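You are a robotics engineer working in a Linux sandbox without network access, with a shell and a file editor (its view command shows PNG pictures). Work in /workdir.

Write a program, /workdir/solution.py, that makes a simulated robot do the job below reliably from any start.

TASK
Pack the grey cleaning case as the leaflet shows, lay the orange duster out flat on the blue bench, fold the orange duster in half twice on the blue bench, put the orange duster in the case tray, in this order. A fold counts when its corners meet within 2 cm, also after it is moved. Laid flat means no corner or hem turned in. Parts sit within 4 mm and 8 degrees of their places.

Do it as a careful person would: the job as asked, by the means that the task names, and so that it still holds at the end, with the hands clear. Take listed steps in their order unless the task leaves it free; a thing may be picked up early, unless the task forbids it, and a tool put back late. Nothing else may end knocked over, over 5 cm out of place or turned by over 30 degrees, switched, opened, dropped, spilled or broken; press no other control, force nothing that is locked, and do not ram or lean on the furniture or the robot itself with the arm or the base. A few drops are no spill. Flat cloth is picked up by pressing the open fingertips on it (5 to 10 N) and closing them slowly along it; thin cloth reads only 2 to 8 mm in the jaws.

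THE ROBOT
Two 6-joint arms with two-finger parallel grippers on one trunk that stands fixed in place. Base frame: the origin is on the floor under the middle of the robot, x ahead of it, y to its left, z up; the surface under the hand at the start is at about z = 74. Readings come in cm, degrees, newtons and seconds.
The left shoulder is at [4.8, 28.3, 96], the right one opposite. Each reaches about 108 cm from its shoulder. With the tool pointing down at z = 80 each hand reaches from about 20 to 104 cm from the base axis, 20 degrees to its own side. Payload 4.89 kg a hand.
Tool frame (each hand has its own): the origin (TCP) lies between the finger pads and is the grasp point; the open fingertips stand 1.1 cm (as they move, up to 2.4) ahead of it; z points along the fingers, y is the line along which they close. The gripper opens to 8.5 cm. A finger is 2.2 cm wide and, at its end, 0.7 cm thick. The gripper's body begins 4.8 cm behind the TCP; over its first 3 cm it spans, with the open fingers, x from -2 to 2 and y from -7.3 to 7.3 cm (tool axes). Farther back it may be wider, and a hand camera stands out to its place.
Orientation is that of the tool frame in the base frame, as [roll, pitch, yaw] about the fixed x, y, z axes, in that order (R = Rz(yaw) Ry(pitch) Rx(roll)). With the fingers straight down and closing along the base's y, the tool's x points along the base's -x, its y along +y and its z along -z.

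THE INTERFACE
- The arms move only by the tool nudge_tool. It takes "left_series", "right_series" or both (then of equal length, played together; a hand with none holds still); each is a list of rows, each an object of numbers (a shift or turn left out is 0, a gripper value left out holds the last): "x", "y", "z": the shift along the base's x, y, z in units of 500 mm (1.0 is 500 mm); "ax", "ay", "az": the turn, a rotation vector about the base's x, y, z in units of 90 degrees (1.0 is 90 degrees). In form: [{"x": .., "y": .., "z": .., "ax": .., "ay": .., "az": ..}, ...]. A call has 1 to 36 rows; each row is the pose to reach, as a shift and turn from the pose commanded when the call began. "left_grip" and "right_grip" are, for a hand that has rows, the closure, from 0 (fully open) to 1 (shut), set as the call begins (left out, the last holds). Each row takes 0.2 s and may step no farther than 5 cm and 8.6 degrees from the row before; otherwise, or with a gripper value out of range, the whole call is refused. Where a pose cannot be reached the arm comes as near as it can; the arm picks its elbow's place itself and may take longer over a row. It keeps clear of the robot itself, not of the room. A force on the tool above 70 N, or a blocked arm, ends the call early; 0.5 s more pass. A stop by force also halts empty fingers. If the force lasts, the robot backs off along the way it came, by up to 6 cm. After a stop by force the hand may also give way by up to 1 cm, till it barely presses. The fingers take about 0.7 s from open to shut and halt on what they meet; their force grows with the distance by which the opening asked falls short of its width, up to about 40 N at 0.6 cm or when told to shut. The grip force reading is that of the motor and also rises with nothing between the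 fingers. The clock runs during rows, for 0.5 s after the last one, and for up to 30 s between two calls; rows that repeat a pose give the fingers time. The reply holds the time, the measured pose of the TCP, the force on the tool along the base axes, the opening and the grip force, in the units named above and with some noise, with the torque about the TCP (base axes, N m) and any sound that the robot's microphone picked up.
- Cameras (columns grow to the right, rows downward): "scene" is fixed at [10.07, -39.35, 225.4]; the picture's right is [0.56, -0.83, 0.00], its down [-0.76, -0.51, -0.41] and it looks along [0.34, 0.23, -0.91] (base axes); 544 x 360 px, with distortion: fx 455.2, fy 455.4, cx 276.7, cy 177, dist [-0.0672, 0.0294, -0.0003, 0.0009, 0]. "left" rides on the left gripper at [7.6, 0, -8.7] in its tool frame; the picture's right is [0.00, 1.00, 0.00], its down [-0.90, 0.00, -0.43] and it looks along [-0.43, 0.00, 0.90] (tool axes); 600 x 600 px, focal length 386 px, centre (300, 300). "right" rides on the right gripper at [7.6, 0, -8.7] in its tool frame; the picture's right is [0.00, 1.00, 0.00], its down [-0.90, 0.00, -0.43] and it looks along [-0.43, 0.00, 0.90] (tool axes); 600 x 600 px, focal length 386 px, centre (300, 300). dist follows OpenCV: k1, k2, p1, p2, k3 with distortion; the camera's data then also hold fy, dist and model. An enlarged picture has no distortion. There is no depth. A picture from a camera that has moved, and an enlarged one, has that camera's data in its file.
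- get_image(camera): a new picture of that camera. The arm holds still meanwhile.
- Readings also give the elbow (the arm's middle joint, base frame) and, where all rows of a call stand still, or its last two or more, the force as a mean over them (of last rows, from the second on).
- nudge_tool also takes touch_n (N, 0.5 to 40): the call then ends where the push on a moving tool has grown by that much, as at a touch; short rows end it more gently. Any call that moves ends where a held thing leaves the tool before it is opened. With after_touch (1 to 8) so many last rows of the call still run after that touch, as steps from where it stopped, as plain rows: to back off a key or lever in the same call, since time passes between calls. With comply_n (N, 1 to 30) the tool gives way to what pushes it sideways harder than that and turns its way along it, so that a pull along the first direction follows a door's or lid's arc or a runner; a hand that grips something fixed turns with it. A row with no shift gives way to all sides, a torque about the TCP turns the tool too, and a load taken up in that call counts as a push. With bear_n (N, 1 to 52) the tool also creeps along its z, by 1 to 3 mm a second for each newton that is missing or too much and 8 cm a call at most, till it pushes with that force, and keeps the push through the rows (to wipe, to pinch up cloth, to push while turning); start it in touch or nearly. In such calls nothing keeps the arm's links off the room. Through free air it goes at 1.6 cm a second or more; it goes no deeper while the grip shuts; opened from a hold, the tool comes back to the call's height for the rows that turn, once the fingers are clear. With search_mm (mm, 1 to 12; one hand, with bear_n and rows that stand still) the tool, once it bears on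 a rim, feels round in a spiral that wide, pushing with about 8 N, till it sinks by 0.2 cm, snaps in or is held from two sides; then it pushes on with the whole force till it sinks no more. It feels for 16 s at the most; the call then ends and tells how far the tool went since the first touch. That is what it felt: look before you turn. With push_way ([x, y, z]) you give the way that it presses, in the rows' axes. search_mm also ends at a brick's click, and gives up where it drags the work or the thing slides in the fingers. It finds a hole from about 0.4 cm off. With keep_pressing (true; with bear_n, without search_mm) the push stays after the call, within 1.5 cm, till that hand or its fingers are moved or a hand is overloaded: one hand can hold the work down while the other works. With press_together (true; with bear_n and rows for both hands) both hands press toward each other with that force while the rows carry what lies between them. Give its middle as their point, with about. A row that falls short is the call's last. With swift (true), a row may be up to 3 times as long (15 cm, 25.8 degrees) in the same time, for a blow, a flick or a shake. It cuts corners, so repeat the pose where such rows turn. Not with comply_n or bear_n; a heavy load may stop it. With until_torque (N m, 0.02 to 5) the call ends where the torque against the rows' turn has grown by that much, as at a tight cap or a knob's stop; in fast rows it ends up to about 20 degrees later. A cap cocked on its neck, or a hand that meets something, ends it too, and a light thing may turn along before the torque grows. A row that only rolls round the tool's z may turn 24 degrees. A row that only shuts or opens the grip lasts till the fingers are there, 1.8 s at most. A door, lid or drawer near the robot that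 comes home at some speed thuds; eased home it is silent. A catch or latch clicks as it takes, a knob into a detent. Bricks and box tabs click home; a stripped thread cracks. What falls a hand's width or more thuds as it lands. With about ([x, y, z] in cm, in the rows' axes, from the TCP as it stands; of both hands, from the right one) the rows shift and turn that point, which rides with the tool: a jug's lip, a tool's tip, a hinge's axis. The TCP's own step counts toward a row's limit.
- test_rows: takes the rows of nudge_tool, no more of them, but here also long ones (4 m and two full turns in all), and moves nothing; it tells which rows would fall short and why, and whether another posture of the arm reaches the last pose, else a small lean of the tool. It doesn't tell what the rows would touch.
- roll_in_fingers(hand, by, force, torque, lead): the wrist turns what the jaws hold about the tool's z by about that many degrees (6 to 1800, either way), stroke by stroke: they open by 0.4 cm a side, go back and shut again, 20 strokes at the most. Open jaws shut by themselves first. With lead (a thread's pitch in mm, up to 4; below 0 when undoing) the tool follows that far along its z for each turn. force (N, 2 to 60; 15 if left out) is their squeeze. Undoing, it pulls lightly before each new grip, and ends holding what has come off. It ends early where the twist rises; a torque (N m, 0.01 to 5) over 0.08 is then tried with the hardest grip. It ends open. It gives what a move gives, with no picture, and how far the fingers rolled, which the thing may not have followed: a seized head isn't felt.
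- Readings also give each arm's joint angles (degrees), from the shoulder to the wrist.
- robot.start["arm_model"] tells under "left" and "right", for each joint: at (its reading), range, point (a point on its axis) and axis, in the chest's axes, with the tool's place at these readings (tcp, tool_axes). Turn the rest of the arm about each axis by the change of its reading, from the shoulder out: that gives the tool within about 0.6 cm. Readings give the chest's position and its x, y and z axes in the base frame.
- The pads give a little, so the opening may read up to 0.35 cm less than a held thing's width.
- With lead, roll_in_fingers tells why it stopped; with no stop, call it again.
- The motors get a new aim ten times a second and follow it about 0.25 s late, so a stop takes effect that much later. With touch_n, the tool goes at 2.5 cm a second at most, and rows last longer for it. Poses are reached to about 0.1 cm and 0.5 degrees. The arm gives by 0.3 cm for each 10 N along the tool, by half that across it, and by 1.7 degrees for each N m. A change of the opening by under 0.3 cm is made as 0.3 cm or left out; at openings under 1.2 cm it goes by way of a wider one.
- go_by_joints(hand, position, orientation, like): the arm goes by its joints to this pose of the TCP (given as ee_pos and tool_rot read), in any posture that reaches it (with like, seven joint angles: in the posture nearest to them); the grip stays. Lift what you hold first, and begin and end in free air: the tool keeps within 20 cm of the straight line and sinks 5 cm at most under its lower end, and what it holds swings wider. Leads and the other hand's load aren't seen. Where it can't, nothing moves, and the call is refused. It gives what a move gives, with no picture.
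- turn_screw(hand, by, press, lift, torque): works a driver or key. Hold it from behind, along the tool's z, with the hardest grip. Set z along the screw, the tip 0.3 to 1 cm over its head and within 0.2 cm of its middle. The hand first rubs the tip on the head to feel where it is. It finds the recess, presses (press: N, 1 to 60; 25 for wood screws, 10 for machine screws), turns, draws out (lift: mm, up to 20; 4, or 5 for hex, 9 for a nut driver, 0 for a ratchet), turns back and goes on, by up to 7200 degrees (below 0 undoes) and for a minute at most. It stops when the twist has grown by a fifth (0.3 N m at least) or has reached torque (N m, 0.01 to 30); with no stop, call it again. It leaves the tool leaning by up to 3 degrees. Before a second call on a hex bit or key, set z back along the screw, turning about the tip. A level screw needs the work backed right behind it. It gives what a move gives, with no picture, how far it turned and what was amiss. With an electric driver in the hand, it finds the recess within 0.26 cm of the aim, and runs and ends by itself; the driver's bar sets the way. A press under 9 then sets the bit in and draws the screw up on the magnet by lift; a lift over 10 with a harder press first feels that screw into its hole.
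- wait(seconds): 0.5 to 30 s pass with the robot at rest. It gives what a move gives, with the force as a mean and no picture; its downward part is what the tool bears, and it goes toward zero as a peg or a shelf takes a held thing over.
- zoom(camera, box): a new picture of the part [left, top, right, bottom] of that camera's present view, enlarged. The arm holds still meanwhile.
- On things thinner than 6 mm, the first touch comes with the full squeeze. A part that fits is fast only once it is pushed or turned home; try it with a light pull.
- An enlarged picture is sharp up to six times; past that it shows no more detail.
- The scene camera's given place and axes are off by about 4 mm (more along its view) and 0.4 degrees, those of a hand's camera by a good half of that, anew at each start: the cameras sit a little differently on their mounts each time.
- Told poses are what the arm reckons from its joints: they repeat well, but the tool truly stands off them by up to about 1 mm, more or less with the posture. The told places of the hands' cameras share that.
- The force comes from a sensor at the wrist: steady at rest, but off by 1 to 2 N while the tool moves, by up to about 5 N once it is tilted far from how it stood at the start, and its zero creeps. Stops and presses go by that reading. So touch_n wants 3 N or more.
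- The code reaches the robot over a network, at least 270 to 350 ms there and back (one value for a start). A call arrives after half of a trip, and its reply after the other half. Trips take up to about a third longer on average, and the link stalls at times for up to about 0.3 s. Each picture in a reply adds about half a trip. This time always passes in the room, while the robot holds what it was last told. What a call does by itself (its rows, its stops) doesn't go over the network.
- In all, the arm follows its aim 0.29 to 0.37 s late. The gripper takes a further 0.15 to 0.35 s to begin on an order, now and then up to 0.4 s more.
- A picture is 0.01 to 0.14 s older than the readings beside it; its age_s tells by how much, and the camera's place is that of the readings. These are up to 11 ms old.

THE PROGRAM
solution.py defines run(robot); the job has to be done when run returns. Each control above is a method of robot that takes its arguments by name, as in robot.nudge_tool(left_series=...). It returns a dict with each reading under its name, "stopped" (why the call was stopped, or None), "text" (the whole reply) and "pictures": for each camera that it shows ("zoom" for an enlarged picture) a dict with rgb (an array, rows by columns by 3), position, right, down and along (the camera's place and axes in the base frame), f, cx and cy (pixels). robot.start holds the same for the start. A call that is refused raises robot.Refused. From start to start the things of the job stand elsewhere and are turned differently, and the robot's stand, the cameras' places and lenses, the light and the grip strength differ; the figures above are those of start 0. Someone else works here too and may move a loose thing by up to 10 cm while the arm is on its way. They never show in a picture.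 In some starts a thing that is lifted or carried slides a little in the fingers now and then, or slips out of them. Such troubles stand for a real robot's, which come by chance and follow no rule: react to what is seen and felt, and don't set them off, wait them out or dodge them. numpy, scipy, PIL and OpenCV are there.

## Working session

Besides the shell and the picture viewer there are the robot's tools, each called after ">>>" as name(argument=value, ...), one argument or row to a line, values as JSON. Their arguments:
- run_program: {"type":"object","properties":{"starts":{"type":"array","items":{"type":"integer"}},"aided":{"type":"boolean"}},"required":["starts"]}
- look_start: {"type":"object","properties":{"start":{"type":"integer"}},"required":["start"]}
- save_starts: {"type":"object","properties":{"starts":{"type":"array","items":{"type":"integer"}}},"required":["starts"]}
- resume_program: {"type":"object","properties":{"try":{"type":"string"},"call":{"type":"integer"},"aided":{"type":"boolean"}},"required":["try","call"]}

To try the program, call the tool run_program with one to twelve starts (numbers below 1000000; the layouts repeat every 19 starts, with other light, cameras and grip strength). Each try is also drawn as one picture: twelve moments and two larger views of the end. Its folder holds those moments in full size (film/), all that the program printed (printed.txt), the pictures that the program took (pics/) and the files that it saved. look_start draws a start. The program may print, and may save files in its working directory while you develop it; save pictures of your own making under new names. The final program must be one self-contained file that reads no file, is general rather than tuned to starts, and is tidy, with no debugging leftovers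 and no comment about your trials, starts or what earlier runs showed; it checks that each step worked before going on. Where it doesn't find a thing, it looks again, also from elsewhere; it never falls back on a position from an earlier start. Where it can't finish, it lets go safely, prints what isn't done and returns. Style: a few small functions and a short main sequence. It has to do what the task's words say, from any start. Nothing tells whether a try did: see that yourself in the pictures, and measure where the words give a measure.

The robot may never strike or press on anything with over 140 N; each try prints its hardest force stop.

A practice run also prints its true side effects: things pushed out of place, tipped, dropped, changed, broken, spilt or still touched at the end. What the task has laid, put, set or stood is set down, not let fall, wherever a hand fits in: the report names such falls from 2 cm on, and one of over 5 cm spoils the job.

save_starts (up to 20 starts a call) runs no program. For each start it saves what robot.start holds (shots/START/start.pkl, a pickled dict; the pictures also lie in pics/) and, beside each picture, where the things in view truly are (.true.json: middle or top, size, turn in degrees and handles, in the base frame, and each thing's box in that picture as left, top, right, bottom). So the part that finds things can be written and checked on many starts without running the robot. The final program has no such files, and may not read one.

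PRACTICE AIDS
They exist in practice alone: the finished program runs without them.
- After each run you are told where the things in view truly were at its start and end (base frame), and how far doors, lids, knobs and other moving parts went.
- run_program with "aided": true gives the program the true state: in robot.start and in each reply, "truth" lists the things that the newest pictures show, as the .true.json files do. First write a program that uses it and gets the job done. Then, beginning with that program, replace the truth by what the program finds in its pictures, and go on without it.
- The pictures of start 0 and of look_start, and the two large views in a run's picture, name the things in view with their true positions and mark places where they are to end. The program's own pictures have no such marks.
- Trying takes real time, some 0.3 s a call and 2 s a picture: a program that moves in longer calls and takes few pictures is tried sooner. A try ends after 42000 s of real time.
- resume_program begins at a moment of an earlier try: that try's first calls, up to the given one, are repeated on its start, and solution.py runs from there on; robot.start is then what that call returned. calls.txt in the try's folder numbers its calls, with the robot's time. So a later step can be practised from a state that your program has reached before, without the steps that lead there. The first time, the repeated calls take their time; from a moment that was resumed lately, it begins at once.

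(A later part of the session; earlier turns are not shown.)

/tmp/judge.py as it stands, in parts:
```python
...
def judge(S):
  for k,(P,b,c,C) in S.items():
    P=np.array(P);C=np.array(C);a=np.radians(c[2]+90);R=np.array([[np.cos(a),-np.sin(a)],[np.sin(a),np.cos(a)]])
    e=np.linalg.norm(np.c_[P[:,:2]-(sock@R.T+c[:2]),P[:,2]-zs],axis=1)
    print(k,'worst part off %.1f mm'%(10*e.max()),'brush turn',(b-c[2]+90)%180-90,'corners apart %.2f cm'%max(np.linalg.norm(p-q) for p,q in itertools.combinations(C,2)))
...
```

View /workdir/view/flat_082.png

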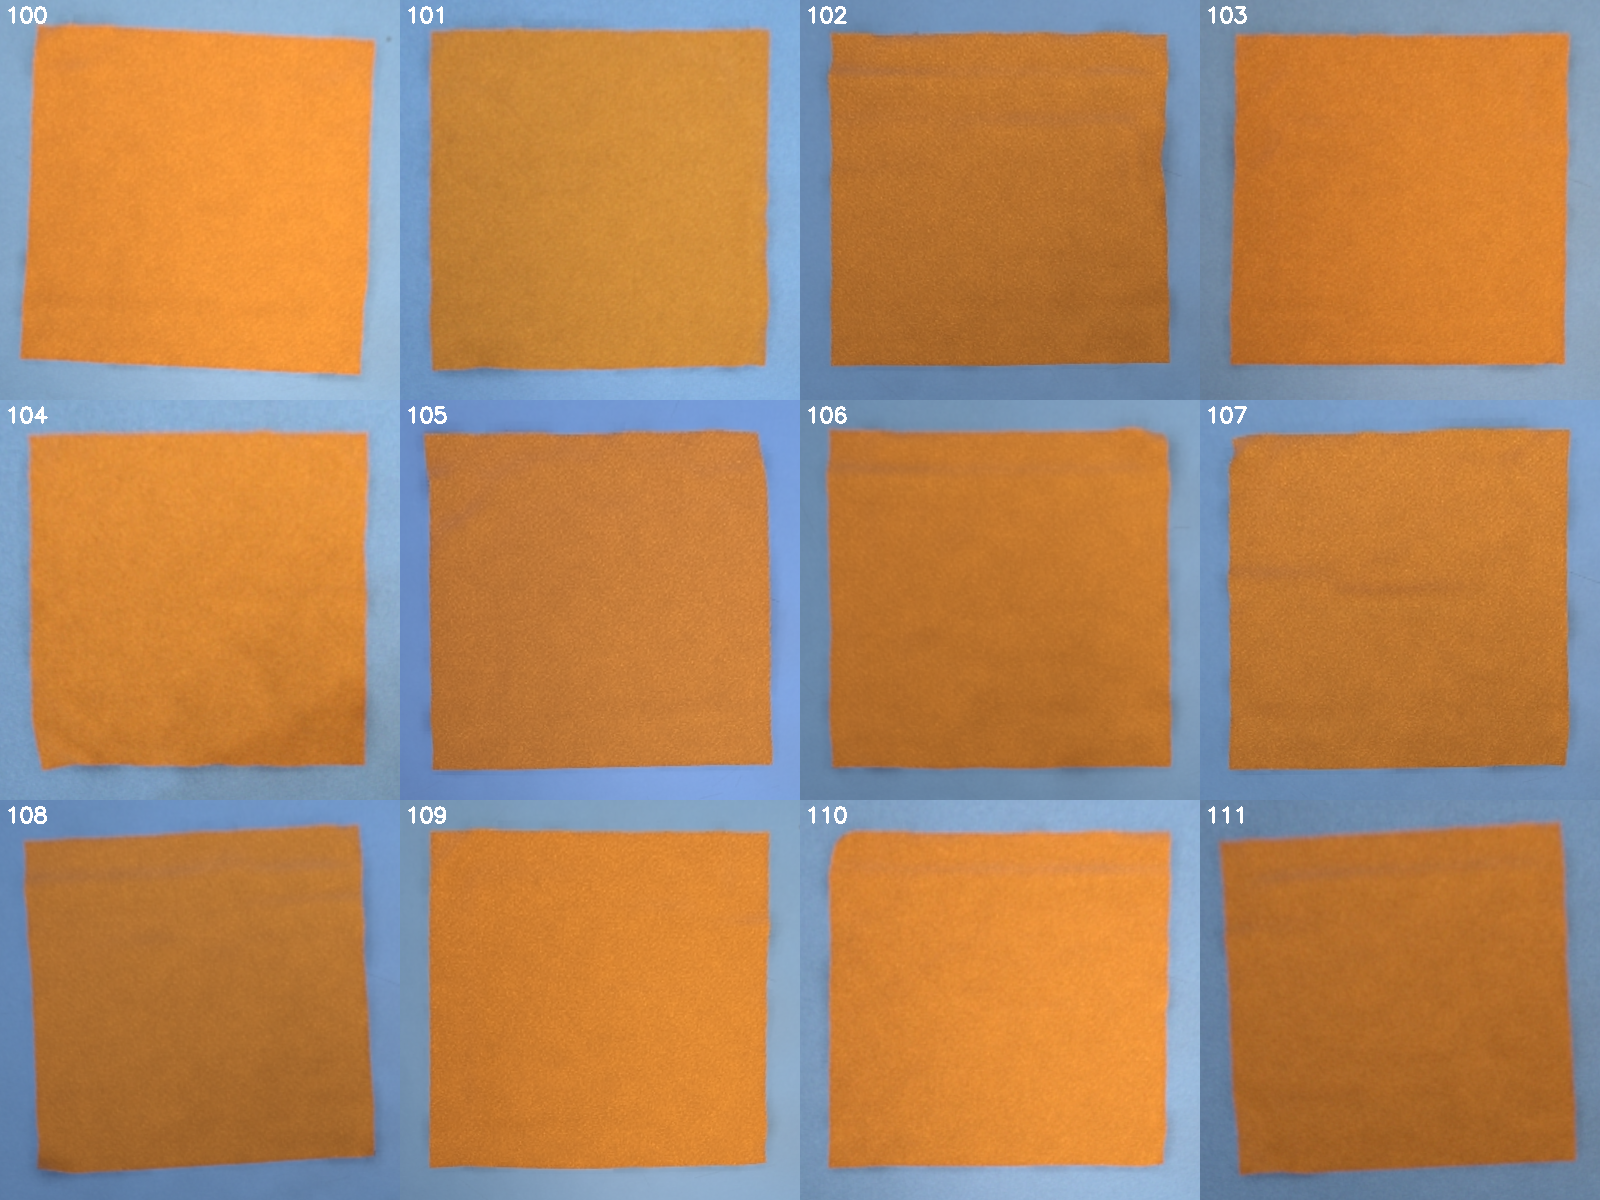

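View /workdir/view/ends_082.png

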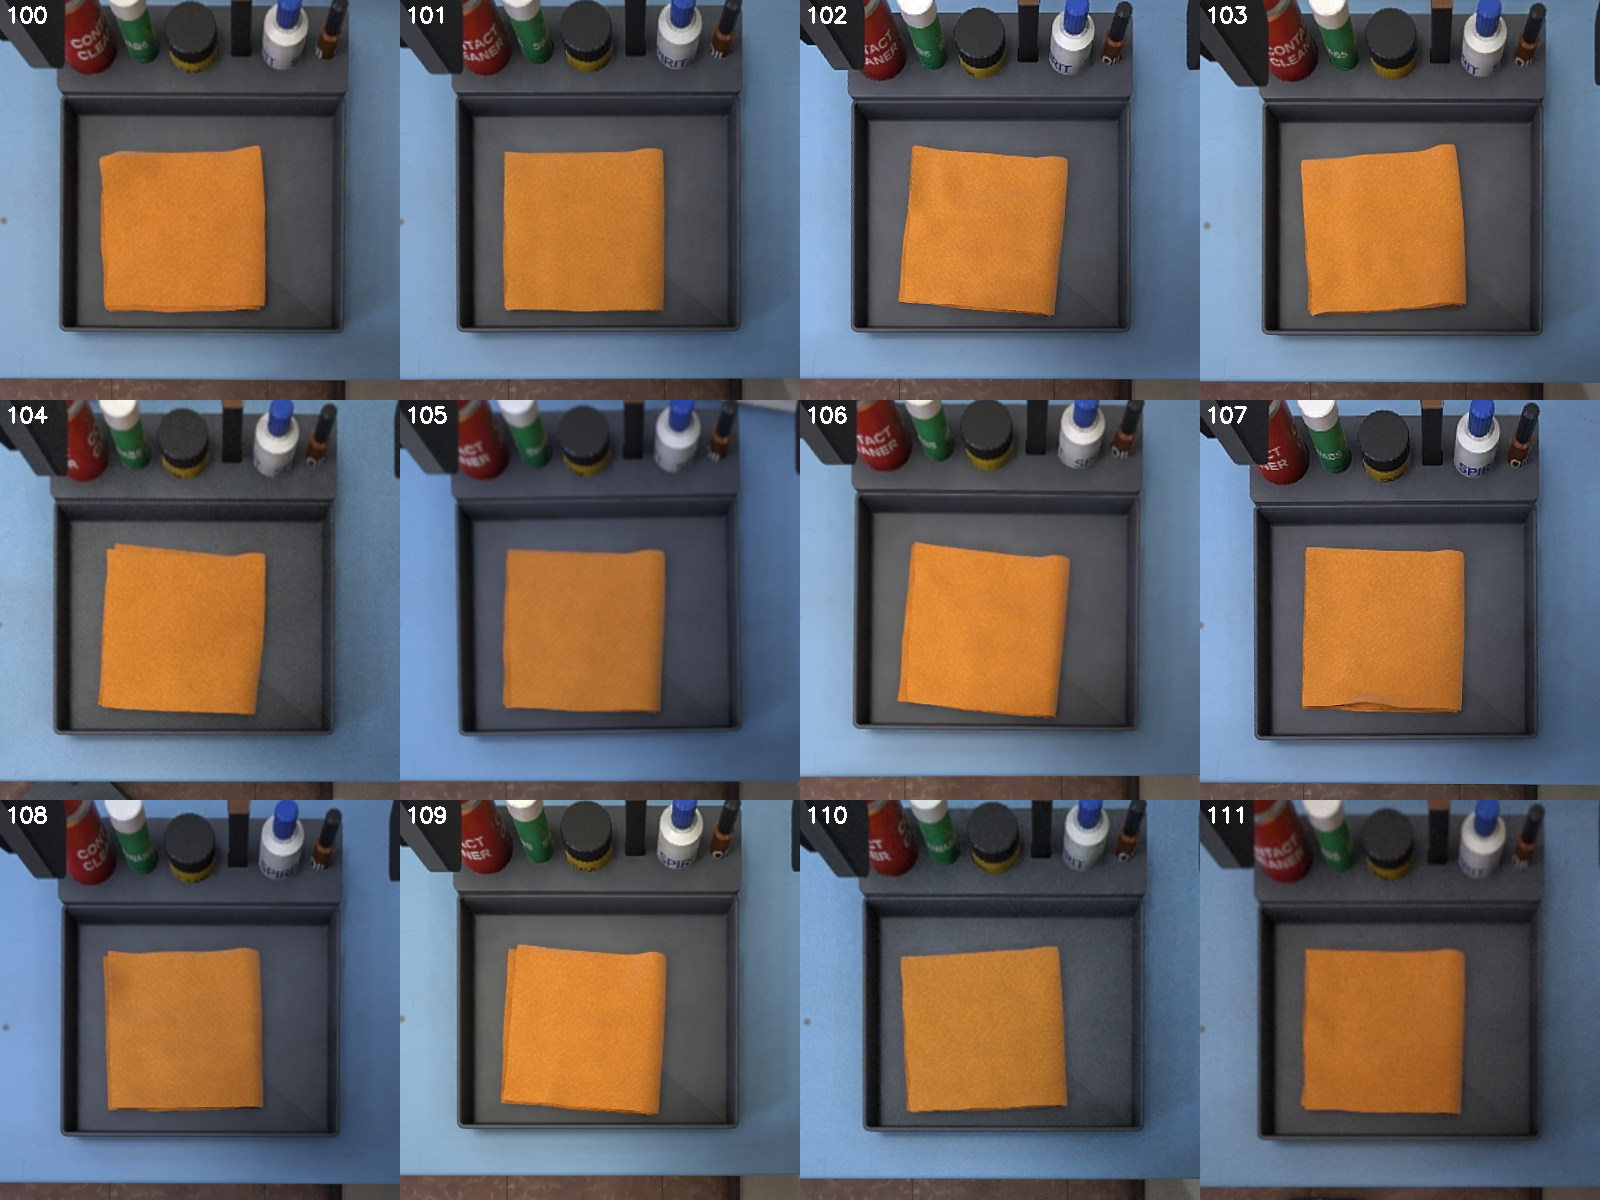

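```bash
cd /workdir/runs; for s in 101 103 105 106 109; do echo == $s; cat 082_start$s/printed.txt | head -8; done; head -30 082_start101/calls.txt; ls 082_start101/pics | head -40 | tr '\n' ' '; cat 082_start101/pics/010_*.json | head -c 900
```

```text
== 101
After 44 s, the contact cleaner can did not get where it was carried; trying again.
After 198 s, the polish jar did not get where it was carried; trying again.
After 352 s, the dusting brush did not get where it was carried; trying again.
Done: the case is packed and the folded duster lies in its tray.
== 103
After 230 s, the dusting brush did not get where it was carried; trying again.
After 698 s, the duster's corners do not meet; trying again.
After 1113 s, the fingers did not pick up the duster; trying again.
After 1426 s, the duster's corners stand apart; trying again.
Done: the case is packed and the folded duster lies in its tray.
== 105
After 46 s, the contact cleaner can did not get where it was carried; trying again.
After 105 s, the contact cleaner can did not get where it was carried; trying again.
After 306 s, the dusting brush did not get where it was carried; trying again.
Done: the case is packed and the folded duster lies in its tray.
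== 106
After 302 s, the spirit bottle did not get where it was carried; trying again.
Done: the case is packed and the folded duster lies in its tray.
== 109
After 202 s, the right hand missed the polish jar; trying again.
Done: the case is packed and the folded duster lies in its tray.
1 2.9 s nudge_tool
2 3.2 s get_image
3 7.6 s nudge_tool
4 8.0 s zoom
5 11.8 s nudge_tool
6 12.1 s zoom
7 16.4 s nudge_tool
8 16.7 s zoom
9 19.1 s nudge_tool
10 19.4 s zoom
11 21.6 s nudge_tool
12 25.8 s nudge_tool
13 26.2 s get_image
14 26.7 s get_image
15 32.4 s nudge_tool
16 32.6 s zoom
17 35.2 s nudge_tool
18 38.6 s nudge_tool
19 41.2 s nudge_tool
20 43.5 s nudge_tool
21 45.3 s nudge_tool
22 47.1 s nudge_tool
23 50.1 s nudge_tool
24 52.2 s nudge_tool
25 52.6 s get_image
26 56.1 s nudge_tool
27 56.4 s get_image
28 57.0 s get_image
29 62.5 s nudge_tool
30 62.8 s zoom
000_left.json 000_left.png 000_right.json 000_right.png 000_scene.json 000_scene.png 002_right.json 002_right.png 005_zoom.json 005_zoom.png 007_zoom.json 007_zoom.png 010_zoom.json 010_zoom.png 012_zoom.json 012_zoom.png 016_left.json 016_left.png 017_right.json 017_right.png 021_zoom.json 021_zoom.png 033_right.json 033_right.png 035_left.json 035_left.png 036_right.json 036_right.png 039_zoom.json 039_zoom.png 058_right.json 058_right.png 069_right.json 069_right.png 071_right.json 071_right.png 074_left.json 074_left.png 075_right.json 075_right.png {"position": [78.85, -33.4, 108.28], "right": [-1.0, -0.0025, -0.0036], "down": [-0.0039, 0.9015, 0.4328], "along": [0.0022, 0.4328, -0.9015], "f": 493.2, "cx": 298.7, "cy": 383.0, "age_s": 0.026}
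```

>>> run_program(
  starts=[112,113,114,115,116,117,118,119,120,121,122,123],
  aided=false,
)

```text
start 112: the program ran to its end; ended at 919 s after 369 calls; force stops 0; side effects: none; picture: runs/083_start112/film.png
truly, at the start (base frame, cm): contact cleaner can middle [51.4, 42.6, 80.2], turned 162.0 degrees; swab tube middle [37.9, 1.3, 78.4], turned -147.0 degrees; polish jar middle [46.6, 19.4, 76.7], turned -84.0 degrees; dusting brush middle [54.4, 27.5, 74.8], turned -80.0 degrees; spirit bottle middle [44.6, 4.9, 78.1], turned 101.0 degrees; dial oil vial middle [54.9, 9.5, 77.9], turned -126.0 degrees; orange duster middle [67.5, 29.3, 76.2], its own corners [[62.0, 29.3, 74.1], [65.4, 18.4, 74.7], [67.1, 25.5, 83.3], [72.6, 41.9, 74.4]], 25% lying open; blue bench top [69.8, -3.5, 74.0], turned -90.0 degrees; case tray top [49.7, -34.0, 74.4], turned -90.0 degrees; grey cleaning case middle [53.3, -34.0, 75.8], turned -90.0 degrees; leaflet middle [89.5, -29.0, 87.3], turned -79.0 degrees
truly, at the end (base frame, cm): contact cleaner can middle [63.6, -24.2, 80.8], turned 176.0 degrees; swab tube middle [63.5, -28.8, 79.0], turned -119.0 degrees; polish jar middle [63.5, -33.3, 77.4], turned -27.0 degrees; dusting brush middle [63.3, -37.2, 80.7], turned -91.0 degrees; spirit bottle middle [63.3, -40.7, 78.7], turned 99.0 degrees; dial oil vial middle [63.1, -44.4, 78.5], turned -124.0 degrees; orange duster middle [49.0, -31.8, 74.8], its own corners [[42.3, -24.4, 75.3], [42.3, -24.6, 75.1], [42.4, -24.6, 74.9], [42.1, -25.0, 75.4]], 26% lying open; blue bench top [69.8, -3.5, 74.0], turned -90.0 degrees; case tray top [49.5, -33.6, 74.4], turned -91.0 degrees; grey cleaning case middle [53.1, -33.7, 75.8], turned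 -91.0 degrees
After 171 s, the polish jar did not get where it was carried; trying again.
Done: the case is packed and the folded duster lies in its tray.

start 113: the program ran to its end; ended at 876 s after 351 calls; force stops 0; side effects: none; picture: runs/083_start113/film.png
truly, at the start (base frame, cm): contact cleaner can middle [43.2, 17.2, 80.2], turned 118.0 degrees; swab tube middle [55.5, -3.7, 78.4], turned 75.0 degrees; polish jar middle [41.9, 35.9, 76.7], turned -101.0 degrees; dusting brush middle [50.9, 19.4, 74.8], turned -103.0 degrees; spirit bottle middle [57.9, 43.1, 78.1], turned -32.0 degrees; dial oil vial middle [37.3, 9.4, 77.9], turned -91.0 degrees; orange duster middle [63.3, 24.7, 75.8], its own corners [[58.3, 23.8, 74.1], [63.0, 14.6, 74.1], [57.4, 20.9, 77.7], [69.8, 35.4, 74.2]], 22% lying open; blue bench top [69.8, -8.5, 74.0], turned -90.0 degrees; case tray top [49.7, -39.0, 74.4], turned -90.0 degrees; grey cleaning case middle [53.3, -39.0, 75.8], turned -90.0 degrees; leaflet middle [84.7, -38.5, 87.3], turned -87.0 degrees
truly, at the end (base frame, cm): contact cleaner can middle [63.6, -29.3, 80.8], turned -168.0 degrees; swab tube middle [63.6, -33.9, 79.0], turned 75.0 degrees; polish jar middle [63.6, -38.3, 77.4], turned 5.0 degrees; dusting brush middle [63.5, -42.3, 80.7], turned -90.0 degrees; spirit bottle middle [63.6, -45.9, 78.7], turned -33.0 degrees; dial oil vial middle [63.6, -49.5, 78.5], turned -91.0 degrees; orange duster middle [49.3, -37.0, 74.8], its own corners [[42.3, -30.0, 75.1], [42.2, -30.6, 75.3], [42.5, -30.0, 74.5], [42.6, -29.7, 74.6]], 26% lying open; blue bench top [69.8, -8.5, 74.0], turned -90.0 degrees; case tray top [49.7, -39.0, 74.4], turned -90.0 degrees; grey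 cleaning case middle [53.3, -39.0, 75.8], turned -90.0 degrees; leaflet middle [84.7, -38.5, 87.3], turned -87.0 degrees
After 183 s, something is in the way at the dusting brush; trying again.
Done: the case is packed and the folded duster lies in its tray.

start 114: the program ran to its end; ended at 919 s after 369 calls; force stops 0; side effects: none; picture: runs/083_start114/film.png
truly, at the start (base frame, cm): contact cleaner can middle [36.7, 38.3, 80.2], turned 99.0 degrees; swab tube middle [36.3, 12.9, 78.4], turned 127.0 degrees; polish jar middle [40.7, -2.4, 76.7], turned -133.0 degrees; dusting brush middle [48.4, 22.5, 74.8], turned -128.0 degrees; spirit bottle middle [43.9, 13.0, 78.1], turned -72.0 degrees; dial oil vial middle [49.8, -7.9, 77.9], turned -105.0 degrees; orange duster middle [60.5, 21.0, 75.8], its own corners [[56.3, 20.9, 74.1], [57.4, 9.4, 74.7], [54.6, 17.8, 76.2], [69.0, 28.8, 74.1]], 22% lying open; blue bench top [69.8, -13.5, 74.0], turned -90.0 degrees; case tray top [49.7, -44.0, 74.4], turned -90.0 degrees; grey cleaning case middle [53.3, -44.0, 75.8], turned -90.0 degrees; leaflet middle [87.8, -42.9, 87.3], turned -101.0 degrees
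truly, at the end (base frame, cm): contact cleaner can middle [63.6, -34.3, 80.8], turned -156.0 degrees; swab tube middle [63.6, -38.9, 79.0], turned 171.0 degrees; polish jar middle [63.7, -43.3, 77.4], turned -133.0 degrees; dusting brush middle [63.5, -47.4, 80.7], turned -90.0 degrees; spirit bottle middle [63.6, -50.8, 78.7], turned -73.0 degrees; dial oil vial middle [63.6, -54.5, 78.5], turned -105.0 degrees; orange duster middle [49.2, -41.7, 74.8], its own corners [[41.9, -35.5, 75.6], [42.5, -34.9, 74.5], [42.2, -34.7, 75.0], [42.0, -35.1, 75.3]], 27% lying open; blue bench top [69.8, -13.5, 74.0], turned -90.0 degrees; case tray top [49.7, -44.0, 74.4], turned -90.0 degrees; grey cleaning case middle [53.3, -44.0, 75.8], turned -90.0 degrees; leaflet middle [87.8, -42.9, 87.3], turned -101.0 degrees
After 416 s, the duster slipped out of the fingers; trying again.
Done: the case is packed and the folded duster lies in its tray.

start 115: the program ran to its end; ended at 952 s after 375 calls; force stops 0; side effects: none; picture: runs/083_start115/film.png
truly, at the start (base frame, cm): contact cleaner can middle [49.5, 24.0, 80.2], turned -93.0 degrees; swab tube middle [60.4, 14.9, 78.4], turned -42.0 degrees; polish jar middle [41.0, 25.6, 76.7], turned 8.0 degrees; dusting brush middle [50.6, 35.9, 74.8], turned -91.0 degrees; spirit bottle middle [42.7, 39.6, 78.1], turned -165.0 degrees; dial oil vial middle [40.6, 17.8, 77.9], turned -119.0 degrees; orange duster middle [66.6, 31.3, 76.0], its own corners [[61.9, 30.1, 74.1], [69.9, 23.9, 74.1], [62.1, 25.6, 79.4], [71.8, 44.1, 74.3]], 24% lying open; blue bench top [69.8, 1.5, 74.0], turned -90.0 degrees; case tray top [49.7, -29.0, 74.4], turned -90.0 degrees; leaflet middle [86.7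, -23.3, 87.3], turned -72.0 degrees; grey cleaning case middle [53.3, -29.0, 75.8], turned -90.0 degrees
truly, at the end (base frame, cm): contact cleaner can middle [63.5, -19.1, 80.8], turned -124.0 degrees; swab tube middle [63.4, -23.8, 79.0], turned -43.0 degrees; polish jar middle [63.3, -28.1, 77.4], turned 8.0 degrees; dusting brush middle [63.3, -32.2, 80.7], turned -91.0 degrees; spirit bottle middle [63.3, -35.8, 78.7], turned -31.0 degrees; dial oil vial middle [63.1, -39.4, 78.5], turned -121.0 degrees; orange duster middle [48.0, -27.4, 74.8], its own corners [[42.2, -20.0, 74.7], [42.5, -19.3, 74.6], [42.5, -19.3, 75.3], [42.3, -20.1, 74.5]], 26% lying open; blue bench top [69.8, 1.5, 74.0], turned -90.0 degrees; case tray top [49.4, -28.6, 74.4], turned -91.0 degrees; grey cleaning case middle [53.0, -28.7, 75.8], turned -91.0 degrees; leaflet middle [86.7, -23.3, 87.3], turned -72.0 degrees
After 177 s, something is in the way at the dusting brush; trying again.
Done: the case is packed and the folded duster lies in its tray.

start 116: the program ran to its end; ended at 1000 s after 402 calls; force stops 0; side effects: none; picture: runs/083_start116/film.png
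truly, at the start (base frame, cm): contact cleaner can middle [41.8, 33.7, 80.2], turned -60.0 degrees; swab tube middle [52.1, 53.0, 78.4], turned 15.0 degrees; polish jar middle [61.9, 11.4, 76.7], turned 29.0 degrees; dusting brush middle [47.6, 27.3, 74.8], turned -87.0 degrees; spirit bottle middle [54.4, 41.4, 78.1], turned -16.0 degrees; dial oil vial middle [40.9, 16.1, 77.9], turned -107.0 degrees; orange duster middle [67.4, 33.2, 76.5], its own corners [[62.6, 30.2, 74.1], [68.0, 20.8, 74.1], [62.4, 31.6, 79.4], [72.1, 44.1, 74.1]], 20% lying open; blue bench top [69.8, 1.5, 74.0], turned -90.0 degrees; case tray top [49.7, -29.0, 74.4], turned -90.0 degrees; grey cleaning case middle [53.3, -29.0, 75.8], turned -90.0 degrees; leaflet middle [85.0, -32.8, 87.3], turned -89.0 degrees
truly, at the end (base frame, cm): contact cleaner can middle [63.6, -19.4, 80.8], turned 147.0 degrees; swab tube middle [63.7, -23.9, 79.0], turned 77.0 degrees; polish jar middle [63.7, -28.2, 77.4], turned 30.0 degrees; dusting brush middle [63.7, -32.3, 80.7], turned -90.0 degrees; spirit bottle middle [63.8, -35.8, 78.7], turned -14.0 degrees; dial oil vial middle [63.7, -39.6, 78.5], turned -104.0 degrees; orange duster middle [48.4, -27.5, 74.8], its own corners [[42.4, -19.7, 75.1], [42.4, -20.6, 75.3], [42.4, -20.0, 74.7], [42.4, -19.7, 74.9]], 26% lying open; blue bench top [69.8, 1.5, 74.0], turned -90.0 degrees; case tray top [49.8, -29.0, 74.4], turned -90.0 degrees; grey cleaning case middle [53.4, -29.0, 75.8], turned -90.0 degrees; leaflet middle [85.0, -32.8, 87.3], turned -89.0 degrees
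After 47 s, the contact cleaner can did not get where it was carried; trying again.
After 550 s, the fingers did not pick up the duster; trying again.
Done: the case is packed and the folded duster lies in its tray.

start 117: the program ran to its end; ended at 949 s after 372 calls; force stops 0; side effects: none; picture: runs/083_start117/film.png
truly, at the start (base frame, cm): contact cleaner can middle [49.1, 33.6, 80.2], turned -89.0 degrees; swab tube middle [44.9, 0.9, 78.4], turned 133.0 degrees; polish jar middle [57.0, 7.4, 76.7], turned 74.0 degrees; dusting brush middle [56.8, 24.8, 74.8], turned -117.0 degrees; spirit bottle middle [50.3, 40.6, 78.1], turned 8.0 degrees; dial oil vial middle [51.6, 16.1, 77.9], turned -91.0 degrees; orange duster middle [69.6, 23.5, 76.1], its own corners [[65.3, 21.3, 74.1], [71.4, 15.5, 74.1], [63.8, 23.5, 74.7], [72.0, 34.8, 74.1]], 23% lying open; blue bench top [74.8, -3.5, 74.0], turned -90.0 degrees; case tray top [54.7, -34.0, 74.4], turned -90.0 degrees; grey cleaning case middle [58.3, -34.0, 75.8], turned -90.0 degrees; leaflet middle [87.1, -39.0, 87.3], turned -87.0 degrees
truly, at the end (base frame, cm): contact cleaner can middle [68.1, -24.4, 80.8], turned 45.0 degrees; swab tube middle [68.0, -28.9, 79.0], turned 133.0 degrees; polish jar middle [68.0, -33.2, 77.4], turned 74.0 degrees; dusting brush middle [68.0, -37.4, 80.7], turned -90.0 degrees; spirit bottle middle [67.9, -40.9, 78.7], turned 8.0 degrees; dial oil vial middle [67.9, -44.5, 78.5], turned -106.0 degrees; orange duster middle [53.4, -31.7, 74.8], its own corners [[46.4, -25.1, 75.3], [46.4, -24.9, 74.5], [46.2, -24.5, 74.6], [46.4, -24.9, 75.0]], 27% lying open; blue bench top [74.8, -3.5, 74.0], turned -90.0 degrees; case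 tray top [54.1, -33.8, 74.4], turned -91.0 degrees; grey cleaning case middle [57.7, -33.9, 75.8], turned -91.0 degrees; leaflet middle [87.1, -39.0, 87.3], turned -87.0 degrees
Done: the case is packed and the folded duster lies in its tray.

start 118: the program ran to its end; ended at 821 s after 332 calls; force stops 0; side effects: none; picture: runs/083_start118/film.png
truly, at the start (base frame, cm): contact cleaner can middle [41.2, 48.8, 80.2], turned 16.0 degrees; swab tube middle [57.1, 14.3, 78.4], turned 71.0 degrees; polish jar middle [53.2, 8.3, 76.7], turned 114.0 degrees; dusting brush middle [52.2, 35.9, 74.8], turned -76.0 degrees; spirit bottle middle [44.1, 38.8, 78.1], turned 20.0 degrees; dial oil vial middle [54.1, 27.3, 77.9], turned -90.0 degrees; orange duster middle [65.6, 38.1, 76.1], its own corners [[61.2, 39.3, 74.1], [64.4, 28.3, 74.1], [59.3, 35.7, 76.6], [73.4, 48.2, 74.5]], 20% lying open; blue bench top [69.8, 1.5, 74.0], turned -90.0 degrees; case tray top [49.7, -29.0, 74.4], turned -90.0 degrees; grey cleaning case middle [53.3, -29.0, 75.8], turned -90.0 degrees; leaflet middle [79.4, -28.3, 87.3], turned -91.0 degrees
truly, at the end (base frame, cm): contact cleaner can middle [63.6, -19.4, 80.8], turned 32.0 degrees; swab tube middle [63.6, -23.9, 79.0], turned 71.0 degrees; polish jar middle [63.5, -28.3, 77.4], turned 113.0 degrees; dusting brush middle [63.9, -32.4, 80.7], turned -90.0 degrees; spirit bottle middle [63.5, -35.9, 78.7], turned 155.0 degrees; dial oil vial middle [63.6, -39.5, 78.5], turned 15.0 degrees; orange duster middle [48.4, -26.9, 74.8], its own corners [[41.3, -20.4, 74.8], [41.2, -20.4, 75.2], [41.1, -20.5, 75.4], [41.4, -20.6, 74.5]], 26% lying open; blue bench top [69.8, 1.5, 74.0],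 turned -90.0 degrees; case tray top [49.7, -29.0, 74.4], turned -90.0 degrees; grey cleaning case middle [53.3, -29.0, 75.8], turned -90.0 degrees; leaflet middle [79.7, -28.3, 87.3], turned -92.0 degrees
Done: the case is packed and the folded duster lies in its tray.

start 119: the program ran to its end; ended at 793 s after 331 calls; force stops 0; side effects: none; picture: runs/083_start119/film.png
truly, at the start (base frame, cm): contact cleaner can middle [65.4, 51.2, 80.2], turned 158.0 degrees; swab tube middle [65.3, 19.1, 78.4], turned 90.0 degrees; polish jar middle [48.8, 25.1, 76.7], turned 86.0 degrees; dusting brush middle [54.9, 38.2, 74.8], turned -110.0 degrees; spirit bottle middle [63.1, 9.5, 78.1], turned -180.0 degrees; dial oil vial middle [65.3, 24.9, 77.9], turned -127.0 degrees; orange duster middle [72.8, 34.3, 76.2], its own corners [[67.3, 34.0, 74.1], [72.2, 23.7, 74.1], [67.5, 34.7, 78.0], [78.5, 45.2, 74.1]], 20% lying open; blue bench top [79.8, 1.5, 74.0], turned -90.0 degrees; case tray top [59.7, -29.0, 74.4], turned -90.0 degrees; grey cleaning case middle [63.3, -29.0, 75.8], turned -90.0 degrees
truly, at the end (base frame, cm): contact cleaner can middle [73.6, -19.3, 80.8], turned 158.0 degrees; swab tube middle [73.5, -23.9, 79.0], turned 59.0 degrees; polish jar middle [73.6, -28.3, 77.4], turned 86.0 degrees; dusting brush middle [73.6, -32.3, 80.7], turned -90.0 degrees; spirit bottle middle [73.5, -35.8, 78.7], turned -179.0 degrees; dial oil vial middle [73.5, -39.5, 78.5], turned -156.0 degrees; orange duster middle [58.5, -26.9, 74.8], its own corners [[51.2, -20.6, 75.2], [51.6, -20.0, 74.5], [51.4, -19.7, 74.7], [51.5, -20.1, 75.1]], 27% lying open; blue bench top [79.8, 1.5, 74.0], turned -90.0 degrees; case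 tray top [59.7, -29.0, 74.4], turned -90.0 degrees; grey cleaning case middle [63.3, -29.0, 75.8], turned -90.0 degrees; leaflet middle [92.7, -29.9, 87.3], turned -95.0 degrees
Done: the case is packed and the folded duster lies in its tray.

start 120: the program ran to its end; ended at 1102 s after 426 calls; force stops 0; side effects: none; picture: runs/083_start120/film.png
truly, at the start (base frame, cm): contact cleaner can middle [70.4, 41.8, 80.2], turned 47.0 degrees; swab tube middle [66.6, 11.9, 78.4], turned 165.0 degrees; polish jar middle [56.5, 39.6, 76.7], turned -58.0 degrees; dusting brush middle [69.3, 27.7, 74.8], turned -85.0 degrees; spirit bottle middle [58.3, 20.2, 78.1], turned -130.0 degrees; dial oil vial middle [63.1, 1.7, 77.9], turned -122.0 degrees; orange duster middle [79.5, 34.2, 76.2], its own corners [[73.8, 33.9, 74.1], [78.8, 23.9, 74.1], [74.2, 30.8, 76.8], [86.4, 45.2, 74.1]], 23% lying open; blue bench top [84.8, -3.5, 74.0], turned -90.0 degrees; case tray top [64.7, -34.0, 74.4], turned -90.0 degrees; grey cleaning case middle [68.3, -34.0, 75.8], turned -90.0 degrees
truly, at the end (base frame, cm): contact cleaner can middle [78.5, -24.3, 80.8], turned 92.0 degrees; swab tube middle [78.6, -28.9, 79.0], turned 166.0 degrees; polish jar middle [78.5, -33.4, 77.4], turned -56.0 degrees; dusting brush middle [78.7, -37.3, 80.7], turned -90.0 degrees; spirit bottle middle [78.5, -40.9, 78.7], turned -130.0 degrees; dial oil vial middle [78.6, -44.5, 78.5], turned -121.0 degrees; orange duster middle [62.7, -32.5, 74.9], its own corners [[57.3, -24.3, 74.5], [56.9, -24.7, 74.5], [56.8, -24.9, 75.7], [56.9, -25.8, 75.4]], 26% lying open; blue bench top [84.8, -3.5, 74.0], turned -90.0 degrees; case tray top [64.7, -34.0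, 74.4], turned -90.0 degrees; grey cleaning case middle [68.3, -34.0, 75.8], turned -90.0 degrees; leaflet middle [99.9, -34.1, 87.3], turned -96.0 degrees
Done: the case is packed and the folded duster lies in its tray.

start 121: the program ran to its end; ended at 861 s after 341 calls; force stops 0; side effects: none; picture: runs/083_start121/film.png
truly, at the start (base frame, cm): contact cleaner can middle [44.6, 37.1, 80.2], turned 149.0 degrees; swab tube middle [46.9, 2.7, 78.4], turned -166.0 degrees; polish jar middle [62.2, 43.2, 76.7], turned -166.0 degrees; dusting brush middle [54.9, 20.3, 74.8], turned -118.0 degrees; spirit bottle middle [54.6, 6.5, 78.1], turned 24.0 degrees; dial oil vial middle [46.7, 14.8, 77.9], turned -79.0 degrees; orange duster middle [64.7, 29.7, 75.8], its own corners [[59.8, 30.9, 74.1], [63.5, 21.6, 74.1], [65.0, 20.3, 76.6], [71.5, 43.4, 74.1]], 26% lying open; blue bench top [74.8, -3.5, 74.0], turned -90.0 degrees; case tray top [54.7, -34.0, 74.4], turned -90.0 degrees; grey cleaning case middle [58.3, -34.0, 75.8], turned -90.0 degrees; leaflet middle [88.5, -29.1, 87.3], turned -94.0 degrees
truly, at the end (base frame, cm): contact cleaner can middle [68.7, -23.8, 80.8], turned -95.0 degrees; swab tube middle [68.7, -28.4, 79.0], turned -151.0 degrees; polish jar middle [68.7, -32.7, 77.4], turned -137.0 degrees; dusting brush middle [68.6, -36.6, 80.7], turned -90.0 degrees; spirit bottle middle [68.6, -40.3, 78.7], turned 23.0 degrees; dial oil vial middle [68.5, -43.9, 78.5], turned -79.0 degrees; orange duster middle [53.8, -31.7, 74.8], its own corners [[47.2, -24.3, 74.9], [47.2, -25.3, 75.5], [47.1, -24.6, 74.6], [47.0, -24.3, 74.8]], 27% lying open; blue bench top [74.8, -3.5, 74.0], turned -90.0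 degrees; case tray top [54.7, -33.4, 74.4], turned -90.0 degrees; grey cleaning case middle [58.3, -33.4, 75.8], turned -90.0 degrees; leaflet middle [88.5, -29.1, 87.3], turned -94.0 degrees
Done: the case is packed and the folded duster lies in its tray.

start 122: the program ran to its end; ended at 1438 s after 549 calls; force stops 0; side effects: none; picture: runs/083_start122/film.png
truly, at the start (base frame, cm): contact cleaner can middle [57.0, 30.1, 80.2], turned 4.0 degrees; swab tube middle [57.6, 1.8, 78.4], turned -130.0 degrees; polish jar middle [56.9, 40.9, 76.7], turned 18.0 degrees; dusting brush middle [65.6, 30.0, 74.8], turned -78.0 degrees; spirit bottle middle [71.0, 39.5, 78.1], turned 9.0 degrees; dial oil vial middle [58.2, -4.0, 77.9], turned -83.0 degrees; orange duster middle [79.9, 22.9, 75.6], its own corners [[75.7, 23.4, 74.1], [78.6, 13.8, 74.1], [72.0, 23.4, 74.1], [89.0, 33.4, 74.1]], 23% lying open; blue bench top [84.8, -8.5, 74.0], turned -90.0 degrees; case tray top [64.7, -39.0, 74.4], turned -90.0 degrees; grey cleaning case middle [68.3, -39.0, 75.8], turned -90.0 degrees; leaflet middle [97.4, -34.2, 87.3], turned -89.0 degrees
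truly, at the end (base frame, cm): contact cleaner can middle [78.7, -29.2, 80.8], turned 137.0 degrees; swab tube middle [78.6, -33.8, 79.0], turned -131.0 degrees; polish jar middle [78.5, -38.2, 77.4], turned 15.0 degrees; dusting brush middle [78.4, -42.1, 80.7], turned -92.0 degrees; spirit bottle middle [78.3, -45.7, 78.7], turned 9.0 degrees; dial oil vial middle [78.1, -49.3, 78.5], turned -83.0 degrees; orange duster middle [63.4, -36.6, 74.8], its own corners [[56.6, -29.2, 74.7], [56.8, -29.6, 74.6], [57.3, -29.9, 76.0], [57.0, -29.1, 74.9]], 27% lying open; blue bench top [84.8, -8.5, 74.0], turned -90.0 degrees; case tray top [64.5, -38.5, 74.4], turned -91.0 degrees; grey cleaning case middle [68.1, -38.6, 75.8], turned -91.0 degrees; leaflet middle [97.4, -34.2, 87.3], turned -89.0 degrees
After 678 s, the fingers did not pick up the duster; trying again.
After 985 s, the duster's corners stand apart; trying again.
Done: the case is packed and the folded duster lies in its tray.

start 123: the program ran to its end; ended at 888 s after 349 calls; force stops 0; side effects: none; picture: runs/083_start123/film.png
truly, at the start (base frame, cm): contact cleaner can middle [37.2, 42.9, 80.2], turned -151.0 degrees; swab tube middle [47.2, 30.1, 78.4], turned 97.0 degrees; polish jar middle [48.7, -7.9, 76.7], turned -124.0 degrees; dusting brush middle [36.8, 19.3, 74.8], turned -76.0 degrees; spirit bottle middle [40.2, 3.6, 78.1], turned 159.0 degrees; dial oil vial middle [36.3, -4.8, 77.9], turned -75.0 degrees; orange duster middle [63.4, 23.4, 75.8], its own corners [[58.0, 24.2, 74.1], [58.5, 13.0, 74.3], [62.9, 25.0, 76.2], [71.5, 34.2, 74.2]], 26% lying open; blue bench top [64.8, -8.5, 74.0], turned -90.0 degrees; case tray top [44.7,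 -39.0, 74.4], turned -90.0 degrees; leaflet middle [79.0, -42.1, 87.3], turned -78.0 degrees; grey cleaning case middle [48.3, -39.0, 75.8], turned -90.0 degrees
truly, at the end (base frame, cm): contact cleaner can middle [58.6, -29.4, 80.8], turned -147.0 degrees; swab tube middle [58.6, -33.9, 79.0], turned 68.0 degrees; polish jar middle [58.6, -38.3, 77.4], turned -123.0 degrees; dusting brush middle [58.6, -42.3, 80.7], turned -90.0 degrees; spirit bottle middle [58.5, -45.8, 78.7], turned 164.0 degrees; dial oil vial middle [58.6, -49.5, 78.5], turned -76.0 degrees; orange duster middle [43.4, -37.4, 74.8], its own corners [[36.9, -30.1, 74.9], [36.9, -29.6, 74.7], [37.1, -29.6, 74.5], [36.9, -30.7, 75.1]], 26% lying open; blue bench top [64.8, -8.5, 74.0], turned -90.0 degrees; case tray top [44.7, -39.0, 74.4], turned -90.0 degrees; grey cleaning case middle [48.3, -39.0, 75.8], turned -90.0 degrees; leaflet middle [79.0, -42.1, 87.3], turned -78.0 degrees
Done: the case is packed and the folded duster lies in its tray.
```

```bash
cd /tmp; cat > judge2.py <<'E'
from judge import judge
judge({
112:([[63.6,-24.2,80.8],[63.5,-28.8,79.0],[63.5,-33.3,77.4],[63.3,-37.2,80.7],[63.3,-40.7,78.7],[63.1,-44.4,78.5]],-91,[53.1,-33.7,-91],[[42.3,-24.4,75.3],[42.3,-24.6,75.1],[42.4,-24.6,74.9],[42.1,-25.0,75.4]]),
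113:([[63.6,-29.3,80.8],[63.6,-33.9,79.0],[63.6,-38.3,77.4],[63.5,-42.3,80.7],[63.6,-45.9,78.7],[63.6,-49.5,78.5]],-90,[53.3,-39.0,-90],[[42.3,-30.0,75.1],[42.2,-30.6,75.3],[42.5,-30.0,74.5],[42.6,-29.7,74.6]]),
114:([[63.6,-34.3,80.8],[63.6,-38.9,79.0],[63.7,-43.3,77.4],[63.5,-47.4,80.7],[63.6,-50.8,78.7],[63.6,-54.5,78.5]],-90,[53.3,-44.0,-90],[[41.9,-35.5,75.6],[42.5,-34.9,74.5],[42.2,-34.7,75.0],[42.0,-35.1,75.3]]),
115:([[63.5,-19.1,80.8],[63.4,-23.8,79.0],[63.3,-28.1,77.4],[63.3,-32.2,80.7],[63.3,-35.8,78.7],[63.1,-39.4,78.5]],-91,[53.0,-28.7,-91],[[42.2,-20.0,74.7],[42.5,-19.3,74.6],[42.5,-19.3,75.3],[42.3,-20.1,74.5]]),
116:([[63.6,-19.4,80.8],[63.7,-23.9,79.0],[63.7,-28.2,77.4],[63.7,-32.3,80.7],[63.8,-35.8,78.7],[63.7,-39.6,78.5]],-90,[53.4,-29.0,-90],[[42.4,-19.7,75.1],[42.4,-20.6,75.3],[42.4,-20.0,74.7],[42.4,-19.7,74.9]]),
117:([[68.1,-24.4,80.8],[68.0,-28.9,79.0],[68.0,-33.2,77.4],[68.0,-37.4,80.7],[67.9,-40.9,78.7],[67.9,-44.5,78.5]],-90,[57.7,-33.9,-91],[[46.4,-25.1,75.3],[46.4,-24.9,74.5],[46.2,-24.5,74.6],[46.4,-24.9,75.0]]),
118:([[63.6,-19.4,80.8],[63.6,-23.9,79.0],[63.5,-28.3,77.4],[63.9,-32.4,80.7],[63.5,-35.9,78.7],[63.6,-39.5,78.5]],-90,[53.3,-29.0,-90],[[41.3,-20.4,74.8],[41.2,-20.4,75.2],[41.1,-20.5,75.4],[41.4,-20.6,74.5]]),
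119:([[73.6,-19.3,80.8],[73.5,-23.9,79.0],[73.6,-28.3,77.4],[73.6,-32.3,80.7],[73.5,-35.8,78.7],[73.5,-39.5,78.5]],-90,[63.3,-29.0,-90],[[51.2,-20.6,75.2],[51.6,-20.0,74.5],[51.4,-19.7,74.7],[51.5,-20.1,75.1]]),
120:([[78.5,-24.3,80.8],[78.6,-28.9,79.0],[78.5,-33.4,77.4],[78.7,-37.3,80.7],[78.5,-40.9,78.7],[78.6,-44.5,78.5]],-90,[68.3,-34.0,-90],[[57.3,-24.3,74.5],[56.9,-24.7,74.5],[56.8,-24.9,75.7],[56.9,-25.8,75.4]]),
121:([[68.7,-23.8,80.8],[68.7,-28.4,79.0],[68.7,-32.7,77.4],[68.6,-36.6,80.7],[68.6,-40.3,78.7],[68.5,-43.9,78.5]],-90,[58.3,-33.4,-90],[[47.2,-24.3,74.9],[47.2,-25.3,75.5],[47.1,-24.6,74.6],[47.0,-24.3,74.8]]),
122:([[78.7,-29.2,80.8],[78.6,-33.8,79.0],[78.5,-38.2,77.4],[78.4,-42.1,80.7],[78.3,-45.7,78.7],[78.1,-49.3,78.5]],-92,[68.1,-38.6,-91],[[56.6,-29.2,74.7],[56.8,-29.6,74.6],[57.3,-29.9,76.0],[57.0,-29.1,74.9]]),
123:([[58.6,-29.4,80.8],[58.6,-33.9,79.0],[58.6,-38.3,77.4],[58.6,-42.3,80.7],[58.5,-45.8,78.7],[58.6,-49.5,78.5]],-90,[48.3,-39.0,-90],[[36.9,-30.1,74.9],[36.9,-29.6,74.7],[37.1,-29.6,74.5],[36.9,-30.7,75.1]]),
})
E
python3 judge2.py; python3 flat.py 083; cd /workdir; cat runs/08[23]_start*/printed.txt | grep After | sed 's/After [0-9]* s, //' | sort | uniq -c; for d in runs/08[23]_start*; do cmp -s $d/solution.py solution.py || echo differs $d; done
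```

```text
112 worst part off 1.8 mm brush turn 0 corners apart 0.71 cm
113 worst part off 1.1 mm brush turn 0 corners apart 1.21 cm
114 worst part off 1.5 mm brush turn 0 corners apart 1.39 cm
115 worst part off 1.4 mm brush turn 0 corners apart 1.15 cm
116 worst part off 1.5 mm brush turn 0 corners apart 0.98 cm
117 worst part off 2.1 mm brush turn 1 corners apart 0.94 cm
118 worst part off 3.2 mm brush turn 0 corners apart 0.95 cm
119 worst part off 1.5 mm brush turn 0 corners apart 1.05 cm
120 worst part off 1.7 mm brush turn 0 corners apart 1.79 cm
121 worst part off 1.5 mm brush turn 0 corners apart 1.24 cm
122 worst part off 1.8 mm brush turn -1 corners apart 1.63 cm
123 worst part off 1.5 mm brush turn 0 corners apart 1.27 cm
112 347_right.png share 1.004 [29.7 29.3] [0.5 0.7 0.2 0.5]
113 327_right.png share 0.984 [29.2 29.2] [0.5 0.6 0.4 0.6]
114 346_right.png share 0.994 [29.3 29.3] [0.2 0.5 0.6 0.5]
115 349_right.png share 0.983 [29.4 29.1] [0.2 0.3 0.5 0.5]
116 379_right.png share 0.990 [29.2 29.3] [0.4 0.2 0.7 0.6]
117 349_right.png share 0.976 [28.9 29.2] [0.2 0.4 0.4 0.7]
118 301_right.png share 0.993 [29.2 29.4] [0.2 0.6 0.5 0.6]
119 307_left.png share 0.988 [29.1 29.5] [0.3 0.2 0.7 0.8]
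120 404_left.png share 0.993 [29.2 29.5] [0.8 0.4 1.1 0.3]
121 311_right.png share 1.000 [29.4 29.4] [0.4 0.3 0.5 0.7]
122 532_left.png share 0.988 [29.  29.5] [0.4 0.3 0.8 0.4]
123 327_right.png share 1.005 [29.7 29.4] [0.2 0.7 0.2 0.5]
      2 something is in the way at the dusting brush; trying again.
      4 the contact cleaner can did not get where it was carried; trying again.
      1 the duster slipped out of the fingers; trying again.
      2 the duster's corners do not meet; trying again.
      4 the duster's corners stand apart; trying again.
      3 the dusting brush did not get where it was carried; trying again.
      3 the fingers did not pick up the duster; trying again.
      2 the polish jar did not get where it was carried; trying again.
      1 the right hand missed the polish jar; trying again.
      1 the spirit bottle did not get where it was carried; trying again.
```

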